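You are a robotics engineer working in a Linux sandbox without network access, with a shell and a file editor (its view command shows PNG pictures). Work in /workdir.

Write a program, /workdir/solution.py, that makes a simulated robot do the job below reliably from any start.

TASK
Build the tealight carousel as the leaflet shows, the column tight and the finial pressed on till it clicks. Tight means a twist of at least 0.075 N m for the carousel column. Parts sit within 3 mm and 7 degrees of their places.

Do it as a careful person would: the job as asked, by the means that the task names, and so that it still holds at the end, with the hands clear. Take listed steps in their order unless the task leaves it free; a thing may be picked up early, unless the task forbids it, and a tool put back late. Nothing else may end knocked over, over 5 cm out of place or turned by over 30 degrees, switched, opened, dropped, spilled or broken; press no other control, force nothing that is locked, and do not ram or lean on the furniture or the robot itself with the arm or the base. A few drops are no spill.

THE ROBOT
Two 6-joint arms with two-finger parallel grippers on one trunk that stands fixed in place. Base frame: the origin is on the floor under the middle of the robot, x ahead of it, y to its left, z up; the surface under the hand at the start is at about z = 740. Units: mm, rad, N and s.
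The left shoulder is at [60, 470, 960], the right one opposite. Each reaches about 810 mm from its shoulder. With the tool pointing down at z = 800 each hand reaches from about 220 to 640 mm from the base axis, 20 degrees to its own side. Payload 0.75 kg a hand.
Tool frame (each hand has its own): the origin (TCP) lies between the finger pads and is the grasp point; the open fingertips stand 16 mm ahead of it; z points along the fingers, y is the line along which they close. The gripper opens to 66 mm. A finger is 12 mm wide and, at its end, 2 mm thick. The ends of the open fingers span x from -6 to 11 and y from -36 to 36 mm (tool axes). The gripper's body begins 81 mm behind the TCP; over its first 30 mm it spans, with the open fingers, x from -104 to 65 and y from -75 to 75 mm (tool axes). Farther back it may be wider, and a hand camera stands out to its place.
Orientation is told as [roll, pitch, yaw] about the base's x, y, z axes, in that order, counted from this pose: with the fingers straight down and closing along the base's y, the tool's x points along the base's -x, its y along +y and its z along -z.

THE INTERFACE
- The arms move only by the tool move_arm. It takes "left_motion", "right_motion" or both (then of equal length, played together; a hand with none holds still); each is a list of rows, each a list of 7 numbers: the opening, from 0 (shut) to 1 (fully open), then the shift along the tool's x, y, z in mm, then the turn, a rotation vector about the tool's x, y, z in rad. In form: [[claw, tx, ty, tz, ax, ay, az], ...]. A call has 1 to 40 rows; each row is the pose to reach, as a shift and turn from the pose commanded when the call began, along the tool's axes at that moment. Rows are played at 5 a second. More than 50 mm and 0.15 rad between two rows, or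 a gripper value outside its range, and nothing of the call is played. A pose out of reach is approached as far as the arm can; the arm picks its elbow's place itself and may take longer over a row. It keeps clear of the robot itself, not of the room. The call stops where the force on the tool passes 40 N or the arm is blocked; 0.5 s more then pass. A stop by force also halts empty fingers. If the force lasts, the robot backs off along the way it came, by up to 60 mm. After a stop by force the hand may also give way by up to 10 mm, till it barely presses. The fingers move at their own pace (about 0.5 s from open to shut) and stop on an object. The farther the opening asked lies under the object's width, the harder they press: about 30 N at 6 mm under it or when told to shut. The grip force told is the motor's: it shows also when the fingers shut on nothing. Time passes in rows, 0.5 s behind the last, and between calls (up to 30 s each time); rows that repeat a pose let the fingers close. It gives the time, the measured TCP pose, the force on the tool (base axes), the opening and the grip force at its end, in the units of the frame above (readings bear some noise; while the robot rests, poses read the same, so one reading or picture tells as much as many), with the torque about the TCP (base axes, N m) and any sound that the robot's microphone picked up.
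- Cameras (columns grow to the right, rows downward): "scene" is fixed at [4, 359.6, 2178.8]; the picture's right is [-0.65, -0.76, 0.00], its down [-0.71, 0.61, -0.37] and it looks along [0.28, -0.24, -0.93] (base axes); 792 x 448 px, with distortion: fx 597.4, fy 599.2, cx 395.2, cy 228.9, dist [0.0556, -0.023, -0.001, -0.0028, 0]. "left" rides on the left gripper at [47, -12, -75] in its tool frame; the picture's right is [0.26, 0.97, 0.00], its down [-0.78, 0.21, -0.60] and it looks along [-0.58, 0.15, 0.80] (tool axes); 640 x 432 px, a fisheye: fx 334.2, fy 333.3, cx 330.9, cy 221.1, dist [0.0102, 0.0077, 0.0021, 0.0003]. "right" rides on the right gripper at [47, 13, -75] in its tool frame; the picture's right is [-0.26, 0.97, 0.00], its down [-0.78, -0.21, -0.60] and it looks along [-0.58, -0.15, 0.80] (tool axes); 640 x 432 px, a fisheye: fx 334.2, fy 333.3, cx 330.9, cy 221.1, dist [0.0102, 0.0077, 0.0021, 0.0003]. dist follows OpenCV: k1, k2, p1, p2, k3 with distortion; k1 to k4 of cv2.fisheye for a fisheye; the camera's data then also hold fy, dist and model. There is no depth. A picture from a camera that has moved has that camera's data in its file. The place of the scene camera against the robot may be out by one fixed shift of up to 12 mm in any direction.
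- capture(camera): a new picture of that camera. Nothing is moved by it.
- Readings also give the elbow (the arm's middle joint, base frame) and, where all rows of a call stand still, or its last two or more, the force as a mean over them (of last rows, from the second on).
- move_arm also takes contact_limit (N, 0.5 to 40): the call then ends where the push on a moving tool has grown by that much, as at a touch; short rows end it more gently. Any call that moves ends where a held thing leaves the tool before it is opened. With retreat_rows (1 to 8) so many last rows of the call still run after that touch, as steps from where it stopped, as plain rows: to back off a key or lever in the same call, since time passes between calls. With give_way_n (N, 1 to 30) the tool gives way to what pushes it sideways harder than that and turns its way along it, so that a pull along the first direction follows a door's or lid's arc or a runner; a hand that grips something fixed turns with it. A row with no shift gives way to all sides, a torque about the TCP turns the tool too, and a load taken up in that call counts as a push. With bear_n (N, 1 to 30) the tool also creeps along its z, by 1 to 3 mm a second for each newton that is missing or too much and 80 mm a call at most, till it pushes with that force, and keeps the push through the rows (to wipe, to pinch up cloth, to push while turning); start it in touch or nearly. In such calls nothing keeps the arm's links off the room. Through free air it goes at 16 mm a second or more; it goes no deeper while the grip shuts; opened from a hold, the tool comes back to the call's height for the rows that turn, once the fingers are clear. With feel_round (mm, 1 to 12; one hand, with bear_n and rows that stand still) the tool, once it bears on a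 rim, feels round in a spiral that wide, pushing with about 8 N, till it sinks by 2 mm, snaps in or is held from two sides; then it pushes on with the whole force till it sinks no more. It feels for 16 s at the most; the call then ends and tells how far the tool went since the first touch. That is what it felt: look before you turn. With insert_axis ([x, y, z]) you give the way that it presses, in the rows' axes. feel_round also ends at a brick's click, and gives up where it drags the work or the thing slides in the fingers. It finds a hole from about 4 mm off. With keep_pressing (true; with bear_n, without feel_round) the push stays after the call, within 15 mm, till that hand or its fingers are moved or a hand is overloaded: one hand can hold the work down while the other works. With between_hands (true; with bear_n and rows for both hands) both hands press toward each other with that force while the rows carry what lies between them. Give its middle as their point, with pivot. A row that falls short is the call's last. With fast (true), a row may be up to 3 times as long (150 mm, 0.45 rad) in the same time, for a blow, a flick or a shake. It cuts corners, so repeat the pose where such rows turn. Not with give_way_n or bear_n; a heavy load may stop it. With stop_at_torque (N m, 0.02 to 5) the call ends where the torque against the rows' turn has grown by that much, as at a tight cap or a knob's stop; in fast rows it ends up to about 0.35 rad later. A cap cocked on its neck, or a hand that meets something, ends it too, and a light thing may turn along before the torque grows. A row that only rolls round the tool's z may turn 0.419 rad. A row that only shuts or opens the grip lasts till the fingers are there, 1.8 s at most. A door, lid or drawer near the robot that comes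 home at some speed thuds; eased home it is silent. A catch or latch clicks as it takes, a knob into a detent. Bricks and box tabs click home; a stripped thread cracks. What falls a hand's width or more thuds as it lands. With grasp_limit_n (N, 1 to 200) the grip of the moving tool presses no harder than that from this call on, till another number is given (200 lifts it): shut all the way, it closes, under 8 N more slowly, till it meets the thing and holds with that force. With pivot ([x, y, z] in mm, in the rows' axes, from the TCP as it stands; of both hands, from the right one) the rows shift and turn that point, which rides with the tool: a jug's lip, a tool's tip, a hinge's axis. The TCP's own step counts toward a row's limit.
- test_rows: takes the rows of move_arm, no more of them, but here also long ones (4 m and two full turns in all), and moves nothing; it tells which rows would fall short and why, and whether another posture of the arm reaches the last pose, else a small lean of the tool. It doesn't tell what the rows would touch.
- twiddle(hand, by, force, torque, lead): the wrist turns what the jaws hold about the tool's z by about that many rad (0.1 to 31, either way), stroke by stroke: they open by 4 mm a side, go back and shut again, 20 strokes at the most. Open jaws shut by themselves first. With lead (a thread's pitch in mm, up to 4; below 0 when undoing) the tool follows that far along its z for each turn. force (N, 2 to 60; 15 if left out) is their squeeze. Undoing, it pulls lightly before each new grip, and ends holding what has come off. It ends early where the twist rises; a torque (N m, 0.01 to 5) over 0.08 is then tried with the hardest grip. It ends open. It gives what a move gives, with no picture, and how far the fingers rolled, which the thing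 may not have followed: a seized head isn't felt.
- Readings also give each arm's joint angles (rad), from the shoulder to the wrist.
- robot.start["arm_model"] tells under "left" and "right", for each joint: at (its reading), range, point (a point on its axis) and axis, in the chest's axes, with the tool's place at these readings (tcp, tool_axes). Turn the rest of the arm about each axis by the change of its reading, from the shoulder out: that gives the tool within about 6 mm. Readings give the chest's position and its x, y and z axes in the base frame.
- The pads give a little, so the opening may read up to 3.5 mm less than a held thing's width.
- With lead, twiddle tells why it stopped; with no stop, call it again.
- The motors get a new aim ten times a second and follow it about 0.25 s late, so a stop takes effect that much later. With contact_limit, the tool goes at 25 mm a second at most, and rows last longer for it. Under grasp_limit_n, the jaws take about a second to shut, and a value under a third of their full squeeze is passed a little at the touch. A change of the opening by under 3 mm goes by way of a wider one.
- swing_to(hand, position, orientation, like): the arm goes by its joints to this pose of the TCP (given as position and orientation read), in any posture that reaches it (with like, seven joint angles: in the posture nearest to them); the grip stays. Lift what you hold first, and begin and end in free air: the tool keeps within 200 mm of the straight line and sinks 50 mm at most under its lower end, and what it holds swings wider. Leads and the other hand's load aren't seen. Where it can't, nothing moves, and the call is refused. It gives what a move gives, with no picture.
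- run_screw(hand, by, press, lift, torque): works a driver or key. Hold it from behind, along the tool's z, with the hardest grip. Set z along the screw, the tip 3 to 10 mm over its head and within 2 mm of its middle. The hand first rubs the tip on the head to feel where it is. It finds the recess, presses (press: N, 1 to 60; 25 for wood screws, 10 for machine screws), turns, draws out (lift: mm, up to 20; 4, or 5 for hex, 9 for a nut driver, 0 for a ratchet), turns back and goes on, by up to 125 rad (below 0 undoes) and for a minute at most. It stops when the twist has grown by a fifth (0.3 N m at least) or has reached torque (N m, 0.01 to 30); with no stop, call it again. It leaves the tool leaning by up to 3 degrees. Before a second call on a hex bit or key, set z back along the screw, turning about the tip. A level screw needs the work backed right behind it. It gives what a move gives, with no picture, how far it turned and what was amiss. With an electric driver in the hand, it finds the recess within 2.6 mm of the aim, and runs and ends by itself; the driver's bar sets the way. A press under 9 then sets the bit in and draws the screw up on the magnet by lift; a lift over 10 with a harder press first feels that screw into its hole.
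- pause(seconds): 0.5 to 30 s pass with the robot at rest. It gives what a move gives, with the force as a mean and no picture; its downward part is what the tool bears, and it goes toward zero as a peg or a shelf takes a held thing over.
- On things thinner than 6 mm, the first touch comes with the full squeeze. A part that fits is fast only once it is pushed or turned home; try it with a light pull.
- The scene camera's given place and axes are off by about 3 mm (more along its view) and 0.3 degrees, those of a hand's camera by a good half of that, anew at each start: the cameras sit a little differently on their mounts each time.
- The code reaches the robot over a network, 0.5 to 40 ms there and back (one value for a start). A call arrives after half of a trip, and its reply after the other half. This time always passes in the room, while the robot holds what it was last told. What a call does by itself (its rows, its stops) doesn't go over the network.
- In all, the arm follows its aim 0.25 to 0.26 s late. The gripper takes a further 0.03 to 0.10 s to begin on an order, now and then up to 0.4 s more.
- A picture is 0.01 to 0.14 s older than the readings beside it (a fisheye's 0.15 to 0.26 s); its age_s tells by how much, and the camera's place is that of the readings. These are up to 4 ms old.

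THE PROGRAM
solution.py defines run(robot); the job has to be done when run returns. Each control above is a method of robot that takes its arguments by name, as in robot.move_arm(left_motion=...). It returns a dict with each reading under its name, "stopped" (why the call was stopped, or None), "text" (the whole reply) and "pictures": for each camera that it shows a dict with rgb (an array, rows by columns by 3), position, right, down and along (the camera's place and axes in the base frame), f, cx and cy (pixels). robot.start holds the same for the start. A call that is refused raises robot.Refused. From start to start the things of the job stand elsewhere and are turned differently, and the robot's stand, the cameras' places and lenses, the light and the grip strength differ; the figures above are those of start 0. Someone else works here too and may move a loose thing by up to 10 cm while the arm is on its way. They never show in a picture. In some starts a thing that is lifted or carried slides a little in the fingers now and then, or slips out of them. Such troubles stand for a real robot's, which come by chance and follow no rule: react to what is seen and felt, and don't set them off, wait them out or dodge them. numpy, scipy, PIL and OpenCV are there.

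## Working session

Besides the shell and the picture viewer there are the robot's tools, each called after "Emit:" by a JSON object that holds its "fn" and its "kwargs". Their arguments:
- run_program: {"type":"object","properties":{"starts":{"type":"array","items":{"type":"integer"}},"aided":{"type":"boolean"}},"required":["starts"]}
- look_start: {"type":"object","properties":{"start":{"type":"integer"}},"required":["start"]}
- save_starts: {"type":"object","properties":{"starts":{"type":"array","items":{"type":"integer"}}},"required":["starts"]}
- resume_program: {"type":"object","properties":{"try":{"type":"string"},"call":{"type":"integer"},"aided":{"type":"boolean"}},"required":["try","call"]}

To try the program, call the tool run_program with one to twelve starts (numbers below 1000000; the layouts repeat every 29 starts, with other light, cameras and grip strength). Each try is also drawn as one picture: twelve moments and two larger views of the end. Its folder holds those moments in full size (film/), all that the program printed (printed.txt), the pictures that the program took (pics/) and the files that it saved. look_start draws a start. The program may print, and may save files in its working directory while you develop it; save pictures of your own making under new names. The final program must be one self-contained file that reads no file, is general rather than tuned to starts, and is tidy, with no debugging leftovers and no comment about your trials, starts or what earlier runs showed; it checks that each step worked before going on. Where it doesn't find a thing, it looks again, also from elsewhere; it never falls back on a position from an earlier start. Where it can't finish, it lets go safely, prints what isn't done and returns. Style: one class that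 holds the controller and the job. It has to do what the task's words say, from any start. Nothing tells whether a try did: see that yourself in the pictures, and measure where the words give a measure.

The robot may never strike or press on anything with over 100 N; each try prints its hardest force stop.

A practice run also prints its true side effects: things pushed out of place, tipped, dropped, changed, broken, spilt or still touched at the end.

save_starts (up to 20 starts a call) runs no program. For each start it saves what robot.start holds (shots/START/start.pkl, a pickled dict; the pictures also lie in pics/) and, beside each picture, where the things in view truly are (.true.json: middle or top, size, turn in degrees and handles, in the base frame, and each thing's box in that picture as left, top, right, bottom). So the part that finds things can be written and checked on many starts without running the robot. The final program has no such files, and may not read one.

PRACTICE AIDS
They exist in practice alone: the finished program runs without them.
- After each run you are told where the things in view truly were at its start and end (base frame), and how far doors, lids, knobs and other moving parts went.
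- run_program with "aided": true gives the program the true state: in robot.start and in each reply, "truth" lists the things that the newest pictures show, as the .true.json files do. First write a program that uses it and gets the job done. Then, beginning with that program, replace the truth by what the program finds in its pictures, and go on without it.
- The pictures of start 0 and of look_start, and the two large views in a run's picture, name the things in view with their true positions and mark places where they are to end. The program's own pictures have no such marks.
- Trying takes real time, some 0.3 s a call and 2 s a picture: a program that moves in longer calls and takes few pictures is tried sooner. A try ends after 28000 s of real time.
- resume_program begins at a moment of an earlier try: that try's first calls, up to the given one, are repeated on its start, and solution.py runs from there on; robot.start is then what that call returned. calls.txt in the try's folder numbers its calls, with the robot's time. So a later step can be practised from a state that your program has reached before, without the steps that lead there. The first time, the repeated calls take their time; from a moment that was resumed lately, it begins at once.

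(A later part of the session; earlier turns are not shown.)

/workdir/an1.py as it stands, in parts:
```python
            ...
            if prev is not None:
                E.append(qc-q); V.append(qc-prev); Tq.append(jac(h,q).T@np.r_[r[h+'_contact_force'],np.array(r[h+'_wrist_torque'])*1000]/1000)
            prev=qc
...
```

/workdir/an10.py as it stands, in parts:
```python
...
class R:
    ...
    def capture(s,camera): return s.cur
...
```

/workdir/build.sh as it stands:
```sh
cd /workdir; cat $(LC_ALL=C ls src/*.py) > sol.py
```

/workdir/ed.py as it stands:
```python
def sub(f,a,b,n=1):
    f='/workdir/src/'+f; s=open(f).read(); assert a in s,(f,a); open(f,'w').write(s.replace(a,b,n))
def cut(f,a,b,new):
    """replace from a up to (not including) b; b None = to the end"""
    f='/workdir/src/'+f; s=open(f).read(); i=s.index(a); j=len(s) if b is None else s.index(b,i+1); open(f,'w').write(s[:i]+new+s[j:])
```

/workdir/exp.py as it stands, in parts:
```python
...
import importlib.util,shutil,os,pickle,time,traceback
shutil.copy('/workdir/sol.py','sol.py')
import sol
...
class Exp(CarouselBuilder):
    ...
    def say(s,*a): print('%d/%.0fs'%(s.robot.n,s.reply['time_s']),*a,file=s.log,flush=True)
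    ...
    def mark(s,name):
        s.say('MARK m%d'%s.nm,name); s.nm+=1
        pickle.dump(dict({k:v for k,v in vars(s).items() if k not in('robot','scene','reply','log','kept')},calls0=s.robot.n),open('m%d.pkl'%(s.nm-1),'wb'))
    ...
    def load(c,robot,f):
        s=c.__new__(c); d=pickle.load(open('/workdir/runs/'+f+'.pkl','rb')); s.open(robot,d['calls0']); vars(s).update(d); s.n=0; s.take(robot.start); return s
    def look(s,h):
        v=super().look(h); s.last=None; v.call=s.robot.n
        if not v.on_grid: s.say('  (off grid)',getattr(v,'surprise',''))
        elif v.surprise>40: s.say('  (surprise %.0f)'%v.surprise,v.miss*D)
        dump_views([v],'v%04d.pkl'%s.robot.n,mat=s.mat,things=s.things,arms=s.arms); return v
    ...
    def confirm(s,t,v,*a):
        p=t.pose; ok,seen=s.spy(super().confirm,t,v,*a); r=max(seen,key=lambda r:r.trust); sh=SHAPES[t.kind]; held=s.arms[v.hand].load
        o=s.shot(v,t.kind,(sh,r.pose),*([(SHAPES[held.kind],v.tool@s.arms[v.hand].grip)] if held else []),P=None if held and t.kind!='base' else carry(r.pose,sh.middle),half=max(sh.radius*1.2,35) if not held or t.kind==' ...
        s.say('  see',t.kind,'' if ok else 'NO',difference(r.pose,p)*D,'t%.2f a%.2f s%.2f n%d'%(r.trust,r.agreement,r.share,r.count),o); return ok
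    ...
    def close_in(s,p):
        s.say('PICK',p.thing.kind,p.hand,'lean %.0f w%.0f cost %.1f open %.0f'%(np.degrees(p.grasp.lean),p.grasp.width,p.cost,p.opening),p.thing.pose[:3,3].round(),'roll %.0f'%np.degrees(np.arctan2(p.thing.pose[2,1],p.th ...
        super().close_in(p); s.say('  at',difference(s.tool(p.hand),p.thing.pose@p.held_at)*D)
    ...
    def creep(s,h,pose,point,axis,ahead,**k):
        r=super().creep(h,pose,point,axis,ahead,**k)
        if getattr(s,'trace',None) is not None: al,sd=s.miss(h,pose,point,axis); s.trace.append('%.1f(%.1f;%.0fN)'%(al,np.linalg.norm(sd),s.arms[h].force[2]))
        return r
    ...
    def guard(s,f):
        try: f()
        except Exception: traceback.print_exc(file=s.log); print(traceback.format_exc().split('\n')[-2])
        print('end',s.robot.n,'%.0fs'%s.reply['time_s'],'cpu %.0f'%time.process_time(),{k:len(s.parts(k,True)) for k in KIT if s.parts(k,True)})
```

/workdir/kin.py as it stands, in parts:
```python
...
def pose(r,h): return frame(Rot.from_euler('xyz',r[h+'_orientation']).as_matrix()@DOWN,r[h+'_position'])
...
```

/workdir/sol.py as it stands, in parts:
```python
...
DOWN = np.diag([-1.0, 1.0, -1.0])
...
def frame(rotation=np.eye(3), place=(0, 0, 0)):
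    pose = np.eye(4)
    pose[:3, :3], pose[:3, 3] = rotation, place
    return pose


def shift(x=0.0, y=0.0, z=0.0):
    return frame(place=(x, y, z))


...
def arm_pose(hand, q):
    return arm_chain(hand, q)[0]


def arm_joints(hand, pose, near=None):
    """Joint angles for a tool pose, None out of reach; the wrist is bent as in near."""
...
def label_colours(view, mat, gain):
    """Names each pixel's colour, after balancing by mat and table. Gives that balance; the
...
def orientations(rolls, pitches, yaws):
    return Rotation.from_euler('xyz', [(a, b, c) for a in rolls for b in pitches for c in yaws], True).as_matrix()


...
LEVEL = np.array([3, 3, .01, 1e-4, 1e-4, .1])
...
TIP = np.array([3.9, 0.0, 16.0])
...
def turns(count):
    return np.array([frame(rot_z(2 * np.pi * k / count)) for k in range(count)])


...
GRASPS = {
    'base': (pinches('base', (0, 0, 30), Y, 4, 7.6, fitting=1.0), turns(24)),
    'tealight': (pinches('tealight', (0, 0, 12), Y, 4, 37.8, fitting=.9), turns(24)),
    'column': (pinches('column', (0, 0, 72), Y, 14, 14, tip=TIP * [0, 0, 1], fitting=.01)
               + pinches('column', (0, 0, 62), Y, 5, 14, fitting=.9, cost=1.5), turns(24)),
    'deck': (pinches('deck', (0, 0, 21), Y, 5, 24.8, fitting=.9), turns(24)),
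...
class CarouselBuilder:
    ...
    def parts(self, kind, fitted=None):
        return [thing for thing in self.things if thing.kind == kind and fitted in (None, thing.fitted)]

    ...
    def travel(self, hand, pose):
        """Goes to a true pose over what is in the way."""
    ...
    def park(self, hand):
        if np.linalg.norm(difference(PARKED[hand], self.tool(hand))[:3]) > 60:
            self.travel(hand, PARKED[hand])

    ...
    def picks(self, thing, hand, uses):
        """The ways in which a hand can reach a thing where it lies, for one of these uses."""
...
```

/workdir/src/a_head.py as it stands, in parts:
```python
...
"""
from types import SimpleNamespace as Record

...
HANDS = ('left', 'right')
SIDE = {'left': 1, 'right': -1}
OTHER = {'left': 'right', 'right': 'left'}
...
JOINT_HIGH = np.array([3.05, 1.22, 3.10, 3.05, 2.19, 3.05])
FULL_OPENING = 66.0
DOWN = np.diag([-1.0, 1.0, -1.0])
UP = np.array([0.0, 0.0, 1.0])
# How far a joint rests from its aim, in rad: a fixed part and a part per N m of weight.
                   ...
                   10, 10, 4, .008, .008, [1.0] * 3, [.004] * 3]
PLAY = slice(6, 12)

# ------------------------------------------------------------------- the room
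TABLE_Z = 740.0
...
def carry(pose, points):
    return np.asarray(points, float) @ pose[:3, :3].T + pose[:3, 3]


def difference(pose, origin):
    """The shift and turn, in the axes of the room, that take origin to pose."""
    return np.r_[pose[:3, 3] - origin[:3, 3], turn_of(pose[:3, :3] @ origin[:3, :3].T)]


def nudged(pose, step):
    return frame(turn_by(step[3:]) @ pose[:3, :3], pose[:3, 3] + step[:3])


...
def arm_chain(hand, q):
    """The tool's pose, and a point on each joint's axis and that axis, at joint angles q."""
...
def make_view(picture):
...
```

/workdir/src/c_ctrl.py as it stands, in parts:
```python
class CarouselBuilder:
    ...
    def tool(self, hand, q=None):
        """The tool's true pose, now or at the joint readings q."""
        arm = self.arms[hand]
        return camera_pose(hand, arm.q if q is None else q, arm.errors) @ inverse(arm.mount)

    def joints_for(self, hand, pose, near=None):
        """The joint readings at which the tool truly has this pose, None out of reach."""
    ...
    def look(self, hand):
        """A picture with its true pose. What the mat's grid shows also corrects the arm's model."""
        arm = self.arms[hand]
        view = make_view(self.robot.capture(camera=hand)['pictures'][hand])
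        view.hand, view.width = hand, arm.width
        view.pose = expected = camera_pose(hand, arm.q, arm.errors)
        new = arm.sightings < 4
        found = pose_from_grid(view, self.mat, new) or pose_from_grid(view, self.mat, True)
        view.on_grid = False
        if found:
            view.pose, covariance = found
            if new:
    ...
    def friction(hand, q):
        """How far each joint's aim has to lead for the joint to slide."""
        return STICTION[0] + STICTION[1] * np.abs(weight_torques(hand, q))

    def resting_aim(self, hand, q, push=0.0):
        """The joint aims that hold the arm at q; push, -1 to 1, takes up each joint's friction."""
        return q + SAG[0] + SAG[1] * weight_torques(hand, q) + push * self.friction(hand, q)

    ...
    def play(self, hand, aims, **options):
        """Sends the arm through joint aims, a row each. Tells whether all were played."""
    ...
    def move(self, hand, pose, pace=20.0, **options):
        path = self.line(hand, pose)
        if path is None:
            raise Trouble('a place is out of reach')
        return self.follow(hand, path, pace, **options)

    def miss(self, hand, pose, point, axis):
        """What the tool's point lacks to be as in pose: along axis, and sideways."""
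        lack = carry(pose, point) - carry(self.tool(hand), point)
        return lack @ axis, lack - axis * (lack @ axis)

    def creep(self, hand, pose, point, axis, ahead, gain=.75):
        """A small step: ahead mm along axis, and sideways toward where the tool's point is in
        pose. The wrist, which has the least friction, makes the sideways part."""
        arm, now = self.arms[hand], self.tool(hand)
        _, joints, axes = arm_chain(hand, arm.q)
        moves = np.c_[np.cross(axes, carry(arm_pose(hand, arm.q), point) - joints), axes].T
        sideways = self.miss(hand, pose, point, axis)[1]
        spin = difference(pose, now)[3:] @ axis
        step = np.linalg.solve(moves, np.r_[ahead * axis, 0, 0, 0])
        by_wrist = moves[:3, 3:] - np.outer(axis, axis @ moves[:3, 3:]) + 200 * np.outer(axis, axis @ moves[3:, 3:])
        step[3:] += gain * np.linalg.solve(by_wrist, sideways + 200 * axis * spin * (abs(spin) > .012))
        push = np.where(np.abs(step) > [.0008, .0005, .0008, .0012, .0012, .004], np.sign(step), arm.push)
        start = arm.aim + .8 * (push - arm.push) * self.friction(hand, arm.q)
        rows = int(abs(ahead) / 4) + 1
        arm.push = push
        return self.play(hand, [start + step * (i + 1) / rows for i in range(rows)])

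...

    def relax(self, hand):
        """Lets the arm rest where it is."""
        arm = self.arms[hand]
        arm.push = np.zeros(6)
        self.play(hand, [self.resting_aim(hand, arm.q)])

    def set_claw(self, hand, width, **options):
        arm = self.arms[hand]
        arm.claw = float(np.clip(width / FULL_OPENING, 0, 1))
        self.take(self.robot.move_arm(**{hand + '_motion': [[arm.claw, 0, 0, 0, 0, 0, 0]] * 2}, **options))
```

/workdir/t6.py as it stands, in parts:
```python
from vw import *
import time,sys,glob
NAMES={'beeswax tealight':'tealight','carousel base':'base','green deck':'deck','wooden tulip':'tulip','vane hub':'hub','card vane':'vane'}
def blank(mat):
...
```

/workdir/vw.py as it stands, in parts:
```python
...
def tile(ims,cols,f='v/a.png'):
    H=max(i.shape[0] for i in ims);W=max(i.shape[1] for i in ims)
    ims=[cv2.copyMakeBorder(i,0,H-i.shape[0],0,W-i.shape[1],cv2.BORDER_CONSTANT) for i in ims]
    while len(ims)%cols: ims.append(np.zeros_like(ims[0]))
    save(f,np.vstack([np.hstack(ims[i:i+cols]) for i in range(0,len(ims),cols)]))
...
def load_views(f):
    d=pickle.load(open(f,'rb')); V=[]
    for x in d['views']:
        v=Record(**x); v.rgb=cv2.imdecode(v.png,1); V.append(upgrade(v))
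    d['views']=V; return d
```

```bash
cd /workdir && cat > solution.py <<'E'
import sys; sys.path.append('/workdir')
from exp import *
np.set_printoptions(precision=2)
def run(robot):
    s=Exp.load(robot,'016_start0/m6')
    def f():
        r=s.robot.capture(camera='right'); s.say(list(r))
        column, base = s.parts('column')[0], s.parts('base')[0]; column.pose[2,3]+=3.7
        g=next(g for g in GRASPS['column'][0] if g.fits); h='right'; a=s.arms[h]
        P=s.picks(column,h,[Record(grasp=g,cost=0.)]); p=min(P,key=lambda p:abs(s.joints_for(h,column.pose@p.held_at)[5]+2.6)); p.opening=28
        s.close_in(p); s.relax(h); top=a.aim.copy()
        def rep(): s.say('  q6 %.3f lag %.1f'%(a.q[5],(a.aim[5]-a.q[5])*1000),s.reply[h+'_wrist_torque'][2],a.force,(s.tool(h)[:3,3]-base.pose[:3,3]).round(1),a.width)
        def see():
            time.sleep(.4); v=s.look(h); s.confirm(base,v,LEVEL*[1,1,1,1,1,3],(20,14,8,5,3,2)); s.confirm(column,v,np.array([1,1,3,.02,.02,.1]))
        for k in range(3):
            s.set_claw(h,0); s.play(h,[np.r_[a.aim[:5],2.6]]); rep()
            s.set_claw(h,28); s.play(h,[np.r_[a.aim[:5],-2.6]]); see()
        s.set_claw(h,0); rep(); s.mark('fourth')
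        T=arm_pose(h,a.aim); s.play(h,[arm_joints(h,shift(z=-9)@T,a.aim)]); rep()
        for i in range(36):
            s.play(h,[a.aim+np.eye(6)[5]*.12]); rep()
            if s.reply[h+'_wrist_torque'][2]>.3 and i>3: break
        s.mark('risen')
        for i in range(8):
            s.play(h,[a.aim+np.eye(6)[5]*.03]); rep()
        s.relax(h); rep(); s.set_claw(h,28); see()
    s.guard(f)
E
```

```text
(no output)
```

Emit:
{"fn": "resume_program", "kwargs": {"try": "016_start0", "call": 223}}

```text
start 0: the program ran to its end; ended at 399 s after 90 calls; force stops 0; side effects: none; picture: runs/020_start0/film.png
truly, at the start (base frame, mm): beeswax tealight middle [293.0, 33.0, 756.0], turned 152.0 degrees; beeswax tealight middle [282.0, 170.0, 756.0], turned 135.0 degrees; beeswax tealight middle [322.0, -122.0, 756.0], turned -161.0 degrees; beeswax tealight middle [315.0, -302.0, 756.0], turned -165.0 degrees; carousel base middle [509.0, -19.0, 764.0], turned 175.0 degrees; green deck middle [293.0, 264.0, 761.0], turned -4.0 degrees; wooden tulip middle [527.0, -213.0, 767.0], turned -109.0 degrees; wooden tulip middle [299.0, -246.0, 767.0], turned 76.0 degrees; wooden tulip middle [312.0, -192.0, 767.0], turned -148.0 degrees; vane hub middle [564.0, -160.0, 758.0], turned -90.0 degrees; card vane middle [370.0, 420.0, 747.0], turned 138.0 degrees; card vane middle [405.0, 255.0, 769.0], turned 0.0 degrees; card vane middle [542.0, 413.0, 754.0], turned -13.0 degrees; card vane middle [456.0, -175.0, 762.0], turned -95.0 degrees; card vane middle [645.0, -360.0, 758.0], turned -86.0 degrees; card vane middle [517.0, -369.0, 752.0], turned -67.0 degrees
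truly, at the end (base frame, mm): beeswax tealight middle [373.0, 41.0, 778.0], turned 152.0 degrees; beeswax tealight middle [459.0, 16.0, 778.0], turned 31.0 degrees; beeswax tealight middle [347.0, -45.0, 778.0], turned 167.0 degrees; beeswax tealight middle [434.0, -70.0, 778.0], turned -49.0 degrees; carousel base middle [403.0, -15.0, 764.0], turned 164.0 degrees; green deck middle [293.0, 264.0, 761.0], turned -4.0 degrees; wooden tulip middle [527.0, -213.0, 767.0], turned -109.0 degrees; wooden tulip middle [299.0, -246.0, 767.0], turned 76.0 degrees; wooden tulip middle [312.0, -192.0, 767.0], turned -149.0 degrees; vane hub middle [564.0, -160.0, 758.0], turned -90.0 degrees; card vane middle [370.0, 420.0, 747.0], turned 138.0 degrees; card vane middle [405.0, 255.0, 769.0], turned 0.0 degrees; card vane middle [542.0, 413.0, 754.0], turned -13.0 degrees; card vane middle [456.0, -175.0, 762.0], turned -95.0 degrees; card vane middle [645.0, -360.0, 758.0], turned -86.0 degrees; card vane middle [517.0, -369.0, 752.0], turned -67.0 degrees
end 313 398s cpu 4 {'base': 1, 'tealight': 4, 'column': 1}
```

```bash
cd /workdir && cat runs/020_start0/log.txt | cut -c1-400
```

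```text
224/276s ['stopped', 'text', 'taken', 'pictures']
224/276s PICK column right lean 0 w14 cost 2.0 open 28 [399.  -4. 774.] roll 0 
228/289s   see column  [-1.99  0.44 -0.    0.    0.   -0.56] t0.50 a0.87 s0.30 n191 [o0]
233/293s    settle False 4 -0.4 0.4 turn [-0.36  0.46  0.03]
236/298s    settle True 3 -0.7 0.6 turn [-0.42  0.3   0.11]
236/298s   at [-0.36  0.43 -0.75  0.42 -0.3  -0.11]
241/308s   q6 2.592 lag 7.8 0.09 [ 4.6  4.5 -1. ] [-1.6 -0.1 97.6] 12.5
246/319s   see base  [-1.69  0.08  0.   -0.   -0.   -4.22] t0.82 a0.82 s0.88 n98 [o1]
246/319s   see column NO [ 0.97 -0.4  -0.67  0.35  0.33  2.62] t0.02 a0.66 s0.00 n193 [o2]
250/330s   q6 2.590 lag 10.3 0.09 [-2.6 -4.1  0.3] [-0.1 -1.3 98. ] 12.3
255/340s   see base  [ 0.01 -0.07  0.   -0.   -0.   -4.29] t0.84 a0.84 s0.92 n91 [o3]
255/340s   see column NO [ 1.95 -0.73 -1.24  0.15  0.26 -6.16] t0.00 a0.83 s0.00 n200 [o4]
259/351s   q6 2.591 lag 8.6 0.09 [4.6 4.4 1.2] [ 0.4 -0.7 99.4] 12.4
264/362s   see base  [ 0.19 -0.29  0.    0.   -0.   -1.75] t0.90 a0.94 s0.94 n93 [o5]
264/362s   see column NO [ 2.08 -0.76 -1.15  0.22 -0.28  5.71] t0.00 a0.75 s0.00 n188 [o6]
265/363s   q6 -2.595 lag -4.6 -0.05 [4.4 6.2 2.2] [  0.8   0.5 100.4] 12.6
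265/363s MARK m7 fourth
266/364s   q6 -2.596 lag -5.2 -0.04 [3.1 3.2 9.5] [  0.9   0.7 100.3] 12.6
267/365s   q6 -2.490 lag 9.8 0.08 [ -6.6 -10.4   4.1] [  0.9   0.6 100.3] 12.5
268/365s   q6 -2.371 lag 10.0 0.09 [3.2 3.4 8.6] [  1.    0.6 100.1] 12.6
269/366s   q6 -2.249 lag 8.1 0.1 [-2.4 -5.6  4.3] [  0.9   0.4 100.2] 12.6
270/367s   q6 -2.127 lag 6.3 0.08 [ -7.1 -10.2   3.2] [  0.8   0.2 100.2] 12.6
271/368s   q6 -2.008 lag 7.7 0.11 [2.6 1.2 8.4] [  0.9   0.2 100.1] 12.6
272/368s   q6 -1.891 lag 10.6 0.11 [1.3 1.2 8.8] [  0.9   0.3 100.1] 12.6
273/369s   q6 -1.772 lag 11.1 0.1 [ 0.1 -0.5  8.6] [  0.9   0.3 100. ] 12.6
274/370s   q6 -1.651 lag 10.8 0.13 [0.6 0.  8.5] [  0.8   0.3 100. ] 12.6
275/370s   q6 -1.528 lag 7.2 0.12 [ 0.   0.2 10. ] [ 0.8  0.3 99.9] 12.6
276/371s   q6 -1.411 lag 10.3 0.1 [ 0.3 -0.5  9.4] [  0.8   0.3 100. ] 12.6
277/372s   q6 -1.288 lag 7.4 0.12 [ 1.6  0.6 11. ] [  0.6   0.4 100. ] 12.6
278/373s   q6 -1.169 lag 8.8 0.11 [-5.4 -5.9  6.2] [  0.5   0.4 100. ] 12.6
279/373s   q6 -1.052 lag 10.9 0.12 [-4.1 -5.8  6.3] [ 0.5  0.6 99.9] 12.5
280/374s   q6 -0.930 lag 9.8 0.1 [-4.4 -5.7  6.3] [ 0.6  0.7 99.9] 12.5
281/375s   q6 -0.812 lag 11.5 0.14 [-4.1 -4.7  5.9] [ 0.5  0.9 99.8] 12.5
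282/376s   q6 -0.690 lag 9.8 0.13 [-2.9 -5.3  6.2] [ 0.4  0.9 99.8] 12.5
283/376s   q6 -0.570 lag 9.7 0.05 [-5.3 -7.5  4.1] [ 0.2  1.  99.7] 12.5
284/377s   q6 -0.447 lag 6.8 0.09 [-3.  -5.6  5.5] [ 0.2  1.2 99.6] 12.5
285/378s   q6 -0.333 lag 12.3 0.09 [-2.9 -5.6  5.9] [ 0.2  1.3 99.6] 12.5
286/379s   q6 -0.205 lag 4.7 0.11 [-6.7 -9.5  4.2] [ 0.1  1.4 99.6] 12.5
287/379s   q6 -0.086 lag 5.5 0.08 [-5.6 -6.8  4.5] [ 0.1  1.7 99.7] 12.5
288/380s   q6 0.031 lag 8.1 0.08 [-3.9 -6.6  3.7] [ 0.   1.7 99.6] 12.5
289/381s   q6 0.152 lag 6.9 0.07 [-3.5 -4.5  4.1] [ 0.1  1.9 99.6] 12.5
290/381s   q6 0.269 lag 9.9 0.11 [-3.2 -4.8  3.9] [ 0.1  2.  99.5] 12.5
291/382s   q6 0.391 lag 8.5 0.06 [-5.1 -5.7  4. ] [ 0.2  1.9 99.3] 12.5
292/383s   q6 0.511 lag 8.3 0.15 [-3.5 -3.3  4.7] [ 0.3  2.1 99.3] 12.5
293/384s   q6 0.631 lag 8.0 0.16 [-5.7 -5.9  3.5] [ 0.2  2.2 99.2] 12.5
294/384s   q6 0.744 lag 15.3 0.19 [2.9 1.9 8.1] [ 0.6  2.4 99.2] 12.5
295/385s   q6 0.866 lag 13.6 0.21 [2.9 3.  8. ] [ 0.9  2.4 99.1] 12.5
296/386s   q6 0.990 lag 9.2 0.21 [-7.4 -9.   2.5] [ 1.1  2.5 99. ] 12.7
297/387s   q6 1.112 lag 7.6 0.14 [-2.  -3.   2.9] [ 1.5  2.3 98.9] 12.6
298/387s   q6 1.231 lag 8.7 0.13 [-3.7 -4.   1.4] [ 2.   2.3 99. ] 12.6
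299/388s   q6 1.347 lag 12.3 0.23 [-2.4 -3.5  3. ] [ 1.9  2.2 99. ] 12.6
300/389s   q6 1.464 lag 15.7 0.19 [-1.5 -1.4  3.2] [ 1.9  2.  98.9] 12.6
301/390s   q6 1.592 lag 7.6 0.24 [-2.6 -4.2  3.8] [ 2.3  1.6 98.8] 12.7
302/390s   q6 1.708 lag 11.4 0.19 [-2.4 -4.1  1.9] [ 2.1  1.5 98.8] 12.7
302/390s MARK m8 risen
303/391s   q6 1.744 lag 5.1 0.11 [3.9 5.9 8.2] [ 2.2  1.5 98.6] 12.7
304/392s   q6 1.778 lag 1.0 0.15 [-6.4 -7.8  2. ] [ 2.1  1.2 98.7] 12.6
305/392s   q6 1.809 lag 0.8 0.12 [5.4 4.7 7.5] [ 2.3  1.3 98.5] 12.5
306/393s   q6 1.837 lag 2.3 0.09 [1.6 1.4 6.9] [ 2.3  1.2 98.5] 12.6
307/394s   q6 1.865 lag 4.4 0.1 [2.6 2.7 6.3] [ 2.4  1.  98.5] 12.6
308/395s   q6 1.896 lag 2.9 0.14 [3.8 4.4 6.9] [ 2.4  1.1 98.4] 12.6
309/395s   q6 1.925 lag 4.4 0.17 [-6.  -7.6  1.2] [ 2.3  0.8 98.4] 12.5
310/396s   q6 1.950 lag 9.7 0.17 [4.2 4.3 7. ] [ 2.3  1.  98.3] 12.6
311/397s   q6 1.951 lag -1.4 0.08 [4.6 5.2 0.8] [ 2.3  0.8 98.3] 12.6
313/398s   see base  [ 1.49  1.62  0.    0.    0.   -1.15] t0.87 a0.86 s0.96 n90 [o7]
313/398s   see column  [ 1.51  0.21 -1.78  0.27  0.08 -9.14] t0.60 a0.70 s0.53 n193 [o8]
```

```bash
cd /workdir && cat > solution.py <<'E'
import sys; sys.path.append('/workdir')
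from exp import *
np.set_printoptions(precision=2)
def run(robot):
    s=Exp.load(robot,'016_start0/m6')
    def f():
        column, base = s.parts('column')[0], s.parts('base')[0]; column.pose[2,3]+=3.7
        g=Record(pose=frame(DOWN,[0,0,47]),width=25,lean=0,fits=True,cost=0,approach=85); h='right'; a=s.arms[h]
        P=[Record(thing=column,hand=h,grasp=g,held_at=t@g.pose,cost=0,use=None) for t in turns(8)]
        p=min(P,key=lambda p:abs(s.joints_for(h,column.pose@p.held_at)[5]+2.45)); p.opening=40
        s.close_in(p); s.relax(h); top=a.aim.copy()
        def rep(): s.say('  q6 %.3f lag %.1f'%(a.q[5],(a.aim[5]-a.q[5])*1000),s.reply[h+'_wrist_torque'][2],a.force,(s.tool(h)[:3,3]-base.pose[:3,3]).round(1),a.width)
        def see():
            time.sleep(.4); v=s.look(h); s.confirm(base,v,LEVEL*[1,1,1,1,1,3],(20,14,8,5,3,2))
            s.say([t for t in s.robot.capture(camera=h)['truth'] if 'column' in str(t) or 'base' in str(t)])
        for k in range(3):
            s.set_claw(h,0); rep(); s.play(h,[a.aim+np.eye(6)[5]*np.pi*1.5]); rep()
            s.set_claw(h,40); s.play(h,[top]); see()
        s.set_claw(h,0); rep(); s.mark('fourth')
        s.play(h,[a.aim+np.eye(6)[5]*np.pi]); rep()
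        s.set_claw(h,40); s.play(h,[top]); s.set_claw(h,0)
        T=arm_pose(h,a.aim); s.play(h,[arm_joints(h,shift(z=-12)@T,a.aim)]); rep()
        for i in range(36):
            s.play(h,[a.aim+np.eye(6)[5]*.1]*3); rep()
            if s.reply[h+'_wrist_torque'][2]>.2 and i>3: break
        s.mark('risen')
        for i in range(14):
            s.play(h,[a.aim+np.eye(6)[5]*.03]*3); rep()
        s.relax(h); rep(); s.set_claw(h,40); see()
    s.guard(f)
E
```

```text
(no output)
```

Emit:
{"fn": "resume_program", "kwargs": {"try": "016_start0", "call": 223, "aided": true}}

```text
start 0: the program ran to its end; ended at 427 s after 98 calls; force stops 0; side effects: none; picture: runs/021_start0/film.png
truly, at the start (base frame, mm): beeswax tealight middle [293.0, 33.0, 756.0], turned 152.0 degrees; beeswax tealight middle [282.0, 170.0, 756.0], turned 135.0 degrees; beeswax tealight middle [322.0, -122.0, 756.0], turned -161.0 degrees; beeswax tealight middle [315.0, -302.0, 756.0], turned -165.0 degrees; carousel base middle [509.0, -19.0, 764.0], turned 175.0 degrees; green deck middle [293.0, 264.0, 761.0], turned -4.0 degrees; wooden tulip middle [527.0, -213.0, 767.0], turned -109.0 degrees; wooden tulip middle [299.0, -246.0, 767.0], turned 76.0 degrees; wooden tulip middle [312.0, -192.0, 767.0], turned -148.0 degrees; vane hub middle [564.0, -160.0, 758.0], turned -90.0 degrees; card vane middle [370.0, 420.0, 747.0], turned 138.0 degrees; card vane middle [405.0, 255.0, 769.0], turned 0.0 degrees; card vane middle [542.0, 413.0, 754.0], turned -13.0 degrees; card vane middle [456.0, -175.0, 762.0], turned -95.0 degrees; card vane middle [645.0, -360.0, 758.0], turned -86.0 degrees; card vane middle [517.0, -369.0, 752.0], turned -67.0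 degrees
truly, at the end (base frame, mm): beeswax tealight middle [391.0, 48.0, 778.0], turned 136.0 degrees; beeswax tealight middle [467.0, -2.0, 778.0], turned 14.0 degrees; beeswax tealight middle [342.0, -28.0, 778.0], turned 150.0 degrees; beeswax tealight middle [417.0, -77.0, 778.0], turned -65.0 degrees; carousel base middle [404.0, -15.0, 764.0], turned 147.0 degrees; green deck middle [293.0, 264.0, 761.0], turned -4.0 degrees; wooden tulip middle [527.0, -213.0, 767.0], turned -109.0 degrees; wooden tulip middle [299.0, -246.0, 767.0], turned 76.0 degrees; wooden tulip middle [312.0, -192.0, 767.0], turned -149.0 degrees; vane hub middle [564.0, -160.0, 758.0], turned -90.0 degrees; card vane middle [370.0, 420.0, 747.0], turned 138.0 degrees; card vane middle [405.0, 255.0, 769.0], turned 0.0 degrees; card vane middle [542.0, 413.0, 754.0], turned -13.0 degrees; card vane middle [456.0, -175.0, 762.0], turned -95.0 degrees; card vane middle [645.0, -360.0, 758.0], turned -86.0 degrees; card vane middle [517.0, -369.0, 752.0], turned -67.0 degrees
end 321 426s cpu 6 {'base': 1, 'tealight': 4, 'column': 1}
```

```bash
cd /workdir && cat runs/021_start0/log.txt | cut -c1-500
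```

```text
223/276s PICK column right lean 0 w25 cost 0.0 open 40 [399.  -4. 774.] roll 0 
227/291s   see column  [-1.97  0.38 -0.    0.    0.   -0.38] t0.51 a0.84 s0.32 n193 [o0]
232/295s    settle False 4 0.0 1.0 turn [ 0.11 -0.07  0.11]
235/300s    settle True 3 0.7 0.3 turn [-0.4   0.29  0.05]
235/300s   at [ 0.01 -0.43  0.66  0.4  -0.29 -0.05]
237/302s   q6 -2.338 lag -0.9 -0.02 [-3.1 -3.7  0.5] [-1.8 -0.3 73.6] 24.1
240/311s   q6 2.364 lag 10.0 0.09 [-2.9 -5.6  1. ] [-1.8 -1.2 73.1] 24.0
245/320s   see base  [-1.6  -2.03  0.   -0.   -0.   -5.4 ] t0.78 a0.74 s0.90 n100 [o1]
246/320s [{'name': 'carousel base', 'centre': [401.0, -19.0, 764.0], 'size': [180.0, 180.0, 33.0], 'yaw': 170.0, 'tilt': 0, 'foot_top_z': [748.0, 781.0]}]
247/322s   q6 -2.332 lag -6.3 -0.1 [ 3.6  5.4 -0.3] [ 1.   1.6 73.8] 24.0
250/330s   q6 2.367 lag 7.2 0.07 [-0.3  0.1  0.3] [ 0.5  1.3 73.4] 24.0
255/340s   see base  [ 0.27  0.25  0.   -0.   -0.   -1.68] t0.90 a0.92 s0.96 n91 [o2]
256/340s [{'name': 'carousel base', 'centre': [402.0, -19.0, 764.0], 'size': [180.0, 180.0, 33.0], 'yaw': 168.0, 'tilt': 0, 'foot_top_z': [748.0, 781.0]}]
257/342s   q6 -2.331 lag -7.4 -0.11 [ 2.   3.8 -0.2] [ 0.3  1.4 74.2] 24.1
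260/350s   q6 2.370 lag 4.0 0.09 [2.7 3.3 0.1] [ 0.2  1.2 73.4] 24.1
265/360s   see base  [  0.23   0.68   0.    -0.    -0.   -11.39] t0.62 a0.53 s0.78 n99 [o3]
266/360s [{'name': 'carousel base', 'centre': [402.0, -18.0, 764.0], 'size': [180.0, 180.0, 33.0], 'yaw': 150.0, 'tilt': 0, 'foot_top_z': [748.0, 781.0]}]
267/361s   q6 -2.333 lag -5.2 -0.09 [ 1.9  3.5 -0.2] [-0.6  0.4 74.4] 24.0
267/361s MARK m7 fourth
269/367s   q6 0.796 lag 7.4 0.05 [-0.8 -1.5  0. ] [ 0.7  0.6 74. ] 24.0
274/376s   q6 -2.338 lag -1.2 -0.06 [ 0.9  1.6 10.7] [ 0.7  1.4 75. ] 23.7
275/377s   q6 -2.249 lag 10.1 0.15 [ 1.8  0.6 11.1] [ 0.8  1.4 75. ] 23.7
276/378s   q6 -2.151 lag 12.0 0.1 [-7.  -9.8  7.6] [ 0.8  1.4 75. ] 23.7
277/379s   q6 -2.045 lag 5.9 0.09 [-6.4 -9.5  8.4] [ 0.8  1.4 74.9] 23.7
278/380s   q6 -1.946 lag 6.8 0.11 [-6.3 -8.6  6.7] [ 0.8  1.5 74.9] 23.7
279/381s   q6 -1.851 lag 11.6 0.1 [-6.7 -8.1  6.7] [ 0.8  1.4 74.8] 23.7
280/382s   q6 -1.746 lag 6.9 0.09 [ 1.5  0.5 10.4] [ 0.9  1.5 74.8] 23.7
281/384s   q6 -1.649 lag 10.3 0.11 [ 2.2  2.  11.4] [ 0.6  1.8 74.7] 23.7
282/385s   q6 -1.548 lag 8.5 0.14 [-6.1 -8.   7.4] [ 0.5  1.8 74.7] 23.7
283/386s   q6 -1.446 lag 6.4 0.1 [-6.4 -9.2  6.9] [ 0.5  1.9 74.7] 23.7
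284/387s   q6 -1.351 lag 11.7 0.12 [-6.  -9.2  8.3] [ 0.5  2.  74.6] 23.7
285/388s   q6 -1.248 lag 8.5 0.08 [ 1.6  1.5 10.4] [ 0.5  2.  74.6] 23.7
286/389s   q6 -1.140 lag 0.8 0.14 [ 1.   1.4 10.9] [ 0.6  2.2 74.5] 23.7
287/390s   q6 -1.054 lag 14.8 0.14 [-6.3 -8.5  7.6] [ 0.4  2.2 74.5] 23.7
288/391s   q6 -0.945 lag 5.7 0.08 [ 0.9  0.9 10. ] [ 0.5  2.3 74.4] 23.7
289/392s   q6 -0.847 lag 7.5 0.12 [-6.7 -9.2  6.1] [ 0.5  2.4 74.4] 23.7
290/394s   q6 -0.740 lag 1.2 0.1 [ 0.2  0.2 10.5] [ 0.6  2.5 74.3] 23.7
291/395s   q6 -0.647 lag 8.0 0.1 [-7.1 -9.2  6.9] [ 0.8  2.4 74.3] 23.7
292/396s   q6 -0.549 lag 10.2 0.07 [-5.3 -8.6  5.7] [ 0.8  2.4 74.3] 23.7
293/397s   q6 -0.441 lag 1.4 0.1 [ 0.2  0.2 10.5] [ 0.9  2.6 74.2] 23.7
294/398s   q6 -0.352 lag 12.9 0.12 [-7.  -8.4  6.6] [ 0.9  2.6 74.2] 23.7
295/399s   q6 -0.249 lag 9.8 0.13 [-6.6 -8.4  6.5] [ 0.9  2.7 74.1] 23.7
296/400s   q6 -0.149 lag 9.4 0.09 [-6.  -8.2  6.2] [ 1.   2.8 74.1] 23.7
297/402s   q6 -0.047 lag 8.0 0.09 [-6.8 -8.2  4.8] [ 0.9  2.9 74. ] 23.7
298/403s   q6 0.056 lag 4.6 0.12 [0.4 1.  9.2] [ 0.8  3.2 74.1] 23.7
299/404s   q6 0.147 lag 13.7 0.14 [-5.7 -7.6  6.8] [ 0.8  3.1 74.1] 23.7
300/405s   q6 0.251 lag 9.8 0.16 [ 0.8  0.8 10.2] [ 1.   3.3 74. ] 23.7
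301/406s   q6 0.343 lag 17.6 0.17 [-5.5 -7.5  5.7] [ 1.   3.3 74. ] 23.7
302/407s   q6 0.444 lag 17.0 0.19 [-4.2 -6.8  6. ] [ 0.9  3.3 74. ] 23.7
303/408s   q6 0.545 lag 15.9 0.25 [-5.8 -7.1  6.4] [ 1.   3.3 73.9] 23.7
303/408s MARK m8 risen
304/409s   q6 0.578 lag 12.4 0.18 [-7.6 -9.2  6.6] [ 1.   3.4 73.9] 23.7
305/410s   q6 0.611 lag 10.3 0.2 [-7.5 -8.8  5.2] [ 1.1  3.5 73.8] 23.7
306/412s   q6 0.641 lag 10.2 0.28 [-5.1 -6.7  4.5] [ 1.5  3.6 73.7] 23.7
307/413s   q6 0.663 lag 17.7 0.41 [-0.7 -2.6  7.6] [ 1.9  3.8 73.5] 24.1
308/414s   q6 0.690 lag 20.6 0.35 [-1.  -2.5  6.6] [ 2.2  3.8 73.5] 24.1
309/415s   q6 0.726 lag 15.2 0.36 [3.4 4.  8.5] [ 2.3  3.9 73.8] 24.2
310/416s   q6 0.754 lag 17.1 0.35 [3.5 4.9 9.4] [ 2.7  4.  73.8] 24.4
311/417s   q6 0.779 lag 22.3 0.35 [-4.2 -6.8  4.5] [ 3.2  3.8 73.7] 24.5
312/418s   q6 0.816 lag 14.9 0.31 [-4.1 -6.3  4.6] [ 3.6  3.7 73.7] 24.5
313/419s   q6 0.845 lag 15.7 0.24 [-1.2 -3.   4.4] [ 3.8  3.6 73.8] 24.2
314/421s   q6 0.875 lag 15.6 0.25 [-0.4 -1.8  5. ] [ 4.2  3.5 73.8] 24.2
315/422s   q6 0.905 lag 16.0 0.28 [-0.1 -2.1  5.5] [ 4.4  3.5 73.7] 24.6
316/423s   q6 0.935 lag 15.7 0.26 [-1.5 -3.1  4.8] [ 4.4  3.3 73.7] 24.6
317/424s   q6 0.970 lag 10.7 0.24 [-1.2 -2.   4.7] [ 4.2  3.3 73.6] 24.3
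318/425s   q6 0.972 lag -2.0 0.05 [1.4 3.2 0.7] [ 4.2  3.3 73.7] 24.3
320/426s   see base  [ 1.43  3.15 -0.   -0.   -0.   -4.97] t0.66 a0.57 s0.83 n93 [o4]
321/426s [{'name': 'carousel base', 'centre': [404.0, -15.0, 764.0], 'size': [180.0, 180.0, 33.0], 'yaw': 147.0, 'tilt': 0, 'foot_top_z': [748.0, 781.0]}]
```

```bash
cd /workdir && cat > lb.py <<'E'
import sys,glob
from vw import *
PAL=np.array([[0,0,0],[170,110,50],[255,150,200],[220,0,0],[255,230,0],[120,255,150],[130,130,130],[150,130,0],[0,100,110],[235,235,235],[120,120,255]],np.uint8)
ims=[]
for a in sys.argv[1:]:
    r,n=a.split(':'); d=load_views(glob.glob('runs/%s/v%04d.pkl'%(r,int(n)))[0]); v=d['views'][0]
    label_colours(v,d['mat'],d['arms'][v.hand].gain); ims+=[v.rgb,PAL[v.labels]]
tile(ims,2)
E
ls runs/020_start0/v*; python3 lb.py 020_start0:228 020_start0:255
```

```text
runs/020_start0/v0228.pkl
runs/020_start0/v0246.pkl
runs/020_start0/v0255.pkl
runs/020_start0/v0264.pkl
runs/020_start0/v0313.pkl
```

View /workdir/v/a.png

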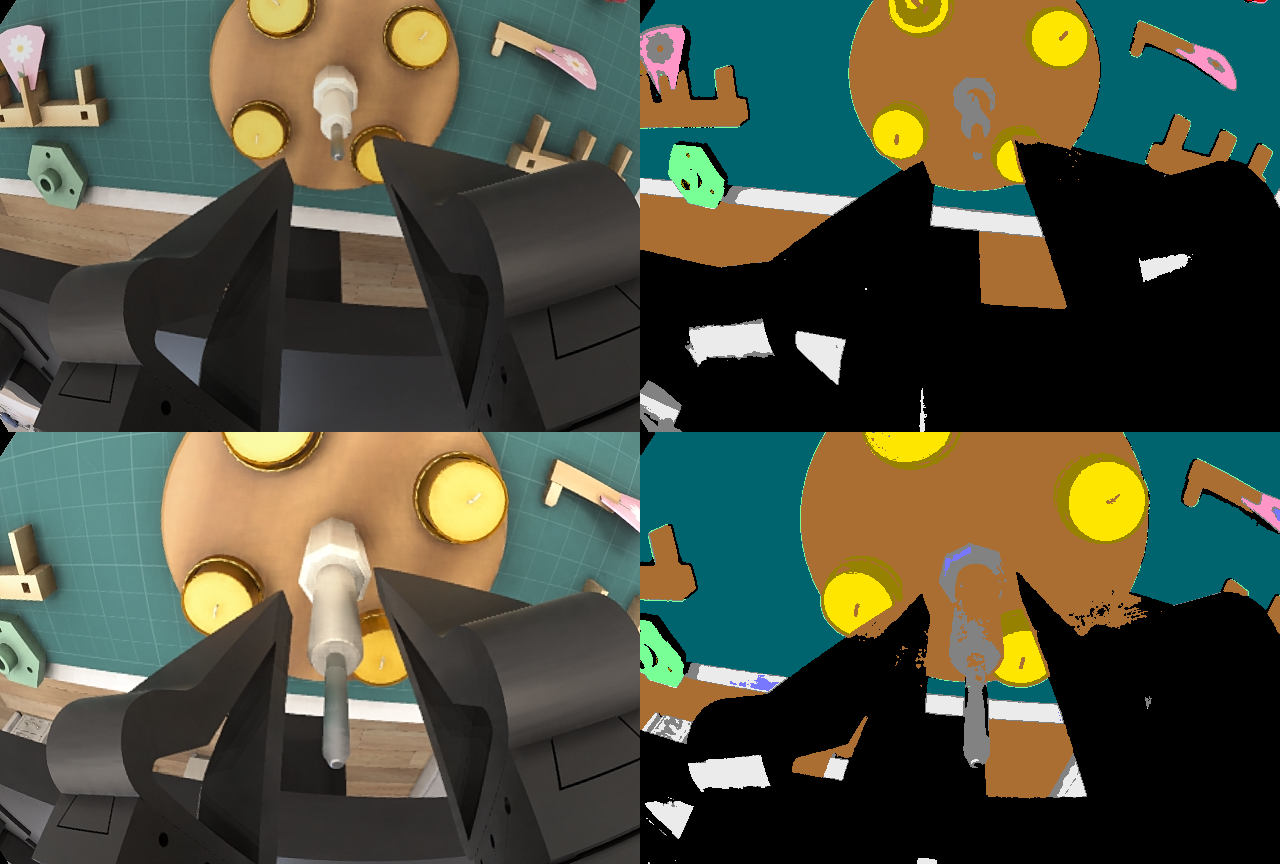

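```bash
cd /workdir && python3 - <<'E'
from ed import sub,cut
cut('c_ctrl.py','    def creep(','    def relax(','''    def creep(self, hand, pose, point, axis, ahead, gain=.8):
        """A small step: ahead mm along axis, and sideways toward where the tool's point is in
        pose. Waist and elbow stick most, so they rest unless the step needs them."""
        arm = self.arms[hand]
        _, joints, axes = arm_chain(hand, arm.q)
        moves = np.c_[np.cross(axes, carry(arm_pose(hand, arm.q), point) - joints), axes].T
        task, step = np.vstack([moves[:3], axis @ moves[3:]]), np.zeros(6)
        spin = difference(pose, self.tool(hand))[3:] @ axis
        step[NIMBLE] = np.linalg.solve(task[:, NIMBLE], np.r_[ahead * axis, 0])
        if np.linalg.norm(moves[3:] @ step) > .0025 * abs(ahead):
            step = np.linalg.solve(moves, np.r_[ahead * axis, 0, 0, 0])
        sideways = np.r_[self.miss(hand, pose, point, axis)[1], 200 * spin * (abs(spin) > .012)]
        across = np.vstack([task[:3] - np.outer(axis, axis @ task[:3]), 200 * task[3]])[:, 3:]
        step[3:] += gain * np.linalg.lstsq(across, sideways, rcond=None)[0]
        push = np.where(np.abs(step) > [.0008, .0005, .0008, .001, .001, .004], np.sign(step), arm.push * [0, 1, 0, 1, 1, 1])
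        start = np.where(push, arm.aim + .8 * (push - arm.push) * self.friction(hand, arm.q), self.resting_aim(hand, arm.q))
        rows = int(abs(ahead) / 4) + 1
        arm.push = push
        return self.play(hand, [start + step * (i + 1) / rows for i in range(rows)])

    def settle(self, hand, pose, point, axis, within=.5, tries=6):
        """Comes along axis, through free air, till the tool's point is as in pose."""
        for _ in range(tries):
            ahead, sideways = self.miss(hand, pose, point, axis)
            if np.linalg.norm(sideways) > 3.5 or np.linalg.norm(difference(pose, self.tool(hand))[3:]) > .04:
                self.move(hand, nudged(pose, np.r_[-axis * np.clip(ahead, 0, 4), 0, 0, 0]), 8, relax=False)
            elif -1.5 < ahead < .8 and np.linalg.norm(sideways) < within:
                return True
            else:
                self.creep(hand, pose, point, axis, 0 if -1.5 < ahead < .5 else ahead - .2 - .25 * max(ahead - 3, 0))
        return False

''')
sub('a_head.py',"PLAY = slice(6, 12)\n","PLAY = slice(6, 12)\nNIMBLE = [1, 3, 4, 5]\n")
sub('a_head.py',"from types import","import time\nfrom types import")
sub('c_ctrl.py',"        view = make_view(self.robot.capture(","        time.sleep(PICTURE_AGE)\n        view = make_view(self.robot.capture(")
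sub('a_head.py',"FULL_OPENING = 66.0\n","FULL_OPENING = 66.0\nPICTURE_AGE = .25\n")
E
sh build.sh; cat > solution.py <<'E'
import sys; sys.path.append('/workdir')
from exp import *
np.set_printoptions(precision=1)
def run(robot):
    s=Exp.load(robot,'016_start0/m6')
    def f():
        for h in HANDS:
            a=s.arms[h]; s.park(OTHER[h]); a.claw=.3; k=SIDE[h]
            for x,y,z,pitch,yaw in [(400,0,930,0,0),(400,0,930,-25,-50*k),(420,-30*k,900,-35,-30*k),(380,300*k,830,0,40),(560,200*k,830,-20,10),(350,250*k,830,25,30)]:
                T=frame(orientations([0],[pitch],[yaw])[0]@DOWN,[x,y,z]); 
                if s.joints_for(h,shift(z=25)@T) is None or s.joints_for(h,shift(z=-15)@T) is None: s.say('no'); continue
                s.travel(h,shift(z=25)@T); s.move(h,shift(z=8)@T,6,relax=False); al,sd=s.miss(h,T,TIP,-UP); s.trace=['%.1f(%.1f)'%(al,np.linalg.norm(sd))]
                s.settle(h,shift(z=3.5)@T,TIP,-UP,.7,4); s.trace.append('|'); s.settle(h,shift(z=1.5)@T,TIP,-UP,.4,5); s.trace.append('|')
                for i in range(5): s.creep(h,T,TIP,-UP,2.5)
                s.say(h,x,y,pitch,a.q,' '.join(s.trace),(difference(T,s.tool(h))*D)[3:]); s.trace=None
    s.guard(f)
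E
sed -i "s/%.1f(%.1f;%.0fN)'%(al,np.linalg.norm(sd),s.arms\[h\].force\[2\])/%.1f(%.1f;%.0f)'%(al,np.linalg.norm(sd),s.arms[h].force[2])/" exp.py
```

```text
(no output)
```

Emit:
{"fn": "resume_program", "kwargs": {"try": "016_start0", "call": 223}}

```text
start 0: the program ran to its end; ended at 418 s after 147 calls; force stops 0; side effects: none; picture: runs/022_start0/film.png
truly, at the start (base frame, mm): beeswax tealight middle [293.0, 33.0, 756.0], turned 152.0 degrees; beeswax tealight middle [282.0, 170.0, 756.0], turned 135.0 degrees; beeswax tealight middle [322.0, -122.0, 756.0], turned -161.0 degrees; beeswax tealight middle [315.0, -302.0, 756.0], turned -165.0 degrees; carousel base middle [509.0, -19.0, 764.0], turned 175.0 degrees; green deck middle [293.0, 264.0, 761.0], turned -4.0 degrees; wooden tulip middle [527.0, -213.0, 767.0], turned -109.0 degrees; wooden tulip middle [299.0, -246.0, 767.0], turned 76.0 degrees; wooden tulip middle [312.0, -192.0, 767.0], turned -148.0 degrees; vane hub middle [564.0, -160.0, 758.0], turned -90.0 degrees; card vane middle [370.0, 420.0, 747.0], turned 138.0 degrees; card vane middle [405.0, 255.0, 769.0], turned 0.0 degrees; card vane middle [542.0, 413.0, 754.0], turned -13.0 degrees; card vane middle [456.0, -175.0, 762.0], turned -95.0 degrees; card vane middle [645.0, -360.0, 758.0], turned -86.0 degrees; card vane middle [517.0, -369.0, 752.0], turned -67.0 degrees
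truly, at the end (base frame, mm): beeswax tealight middle [361.0, 32.0, 778.0], turned 163.0 degrees; beeswax tealight middle [451.0, 25.0, 778.0], turned 41.0 degrees; beeswax tealight middle [353.0, -57.0, 778.0], turned 178.0 degrees; beeswax tealight middle [442.0, -65.0, 778.0], turned -38.0 degrees; carousel base middle [401.0, -17.0, 764.0], turned 175.0 degrees; green deck middle [293.0, 264.0, 761.0], turned -4.0 degrees; wooden tulip middle [527.0, -213.0, 767.0], turned -109.0 degrees; wooden tulip middle [299.0, -246.0, 767.0], turned 76.0 degrees; wooden tulip middle [312.0, -192.0, 767.0], turned -148.0 degrees; vane hub middle [564.0, -160.0, 758.0], turned -90.0 degrees; card vane middle [370.0, 420.0, 747.0], turned 138.0 degrees; card vane middle [405.0, 255.0, 769.0], turned 0.0 degrees; card vane middle [542.0, 413.0, 754.0], turned -13.0 degrees; card vane middle [456.0, -175.0, 762.0], turned -95.0 degrees; card vane middle [645.0, -360.0, 758.0], turned -86.0 degrees; card vane middle [517.0, -369.0, 752.0], turned -67.0 degrees
end 370 418s cpu 3 {'base': 1, 'tealight': 4, 'column': 1}
```

```bash
cd /workdir && grep -v settle runs/022_start0/log.txt | cut -c1-500
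```

```text
223/276s no
233/285s left 400 0 -25 [-1.   0.6  1.2  0.1  0.9 -0.1] 7.6(0.3) 0.5(0.4;1) | 0.7(1.1;2) -0.3(0.1;3) | -2.9(0.8;1) -7.5(1.6;0) -9.8(0.7;1) -13.4(0.8;0) -13.8(0.7;2) [-1.  -0.7 -0.1]
249/299s left 420 -30 -35 [-1.   0.7  1.1  0.4  0.8 -0.7] 6.9(1.2) -2.3(1.1;2) -0.1(1.0;-2) -0.7(1.2;-2) 0.5(0.9;-1) | 1.3(0.7;2) -0.7(0.5;1) -1.6(1.3;1) -1.4(1.0;-2) -1.3(1.3;-3) | 1.7(2.1;1) -0.1(1.6;2) -6.0(2.0;1) -7.4(0.7;2) -8.4(1.1;3) [-0.6  0.1 -0.1]
265/315s left 380 300 0 [-0.5  0.3  2.   0.   0.8 -1.2] 8.4(0.4) -0.5(1.3;2) -1.4(0.8;1) -1.4(1.4;2) -1.4(1.3;-0) | 0.6(0.8;1) 0.3(0.4;2) 0.4(2.2;1) 0.4(0.9;2) 0.0(0.3;3) | -0.3(0.5;2) -2.3(0.8;2) -5.9(1.5;1) -8.5(0.5;1) -10.7(0.1;1) [-0.2 -0.6  0.2]
278/326s left 560 200 -20 [-0.6  0.8  1.2  0.3  0.9 -0.9] 6.6(0.2) -1.0(1.2;0) -0.4(0.5;2) | 1.5(1.2;1) 0.0(1.0;2) -0.3(1.1;1) -1.2(0.1;1) | -4.1(2.8;2) -4.1(0.7;2) -7.9(0.9;2) -9.0(0.4;2) -13.0(0.1;1) [-0.4 -0.1  0.1]
291/338s left 350 250 25 [-0.5  0.5  1.8 -0.4  1.1 -0.8] 7.9(0.7) 0.1(0.3;1) | -0.5(0.9;2) -0.6(0.9;2) -1.8(1.0;2) -1.0(1.2;-2) -0.2(0.7;-3) | 0.0(1.2;2) -1.8(1.2;2) -5.2(1.6;2) -7.8(1.9;1) -10.5(0.3;3) [ 0.1 -0.1  0.1]
308/358s right 400 0 0 [0.9 0.9 0.6 0.  1.7 0.9] 9.3(0.9) 2.4(1.0;-2) -4.0(0.4;-2) -0.5(2.6;2) 1.6(0.1;-1) | -2.0(0.1;-2) -3.0(1.9;1) -4.7(3.6;2) 2.0(0.3;1) | -3.2(2.2;-0) -6.9(2.0;0) -8.3(2.9;2) -11.4(1.8;-2) -13.3(0.3;-1) [ 0.6 -0.9 -0.2]
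323/372s right 400 0 -25 [ 0.9  0.5  1.3 -0.   0.9  0.1] 8.2(0.9) -1.6(1.9;0) -1.5(1.7;-2) -0.7(0.7;-2) | 2.0(2.0;2) 0.8(1.0;1) -0.4(1.0;3) -2.9(2.0;-0) -0.7(0.3;-0) | 2.1(1.5;2) -3.4(2.0;0) -4.6(1.4;1) -6.0(1.3;1) -9.2(0.7;1) [ 1.  -0.5 -0.2]
335/383s right 420 30 -35 [ 1.   0.6  1.3 -0.4  0.7  0.7] 7.5(1.1) 1.2(0.7;2) -0.0(0.9;1) -0.3(0.5;1) | 0.9(0.9;2) -0.9(0.4;3) | -1.7(0.6;0) -4.5(0.6;2) -6.5(0.5;1) -7.3(1.1;3) -9.9(0.7;2) [ 0.5 -0.5  0.2]
348/396s right 380 -300 0 [ 0.4  0.3  2.   0.   0.8 -0.3] 8.7(1.0) -0.1(0.6;2) | 0.3(1.4;2) -0.1(0.9;1) -0.7(2.5;1) -0.6(0.9;1) -0.6(1.4;1) | -0.1(1.4;2) -2.5(0.9;1) -4.1(0.6;2) -8.0(1.9;0) -10.5(1.2;2) [ 0.4 -1.2 -0.3]
358/406s right 560 -200 -20 [ 0.5  0.7  1.4 -0.1  0.8  0.4] 8.2(1.2) -0.4(0.6;2) | 1.7(0.8;2) -0.4(0.4;1) | -1.1(0.5;1) -4.5(1.4;2) -7.5(0.6;2) -8.4(1.3;3) -11.2(0.5;2) [-0.  -0.2  0. ]
370/418s right 350 -250 25 [0.6 0.6 1.7 0.1 1.4 0.1] 8.4(0.6) 1.2(0.2;2) 0.5(1.1;2) -0.8(1.3;2) -1.2(1.7;1) | -1.0(0.4;1) | -1.0(1.1;2) -4.9(1.1;1) -6.0(0.8;1) -8.7(0.3;1) -11.5(0.2;2) [ 0.2 -0.5 -0.1]
```

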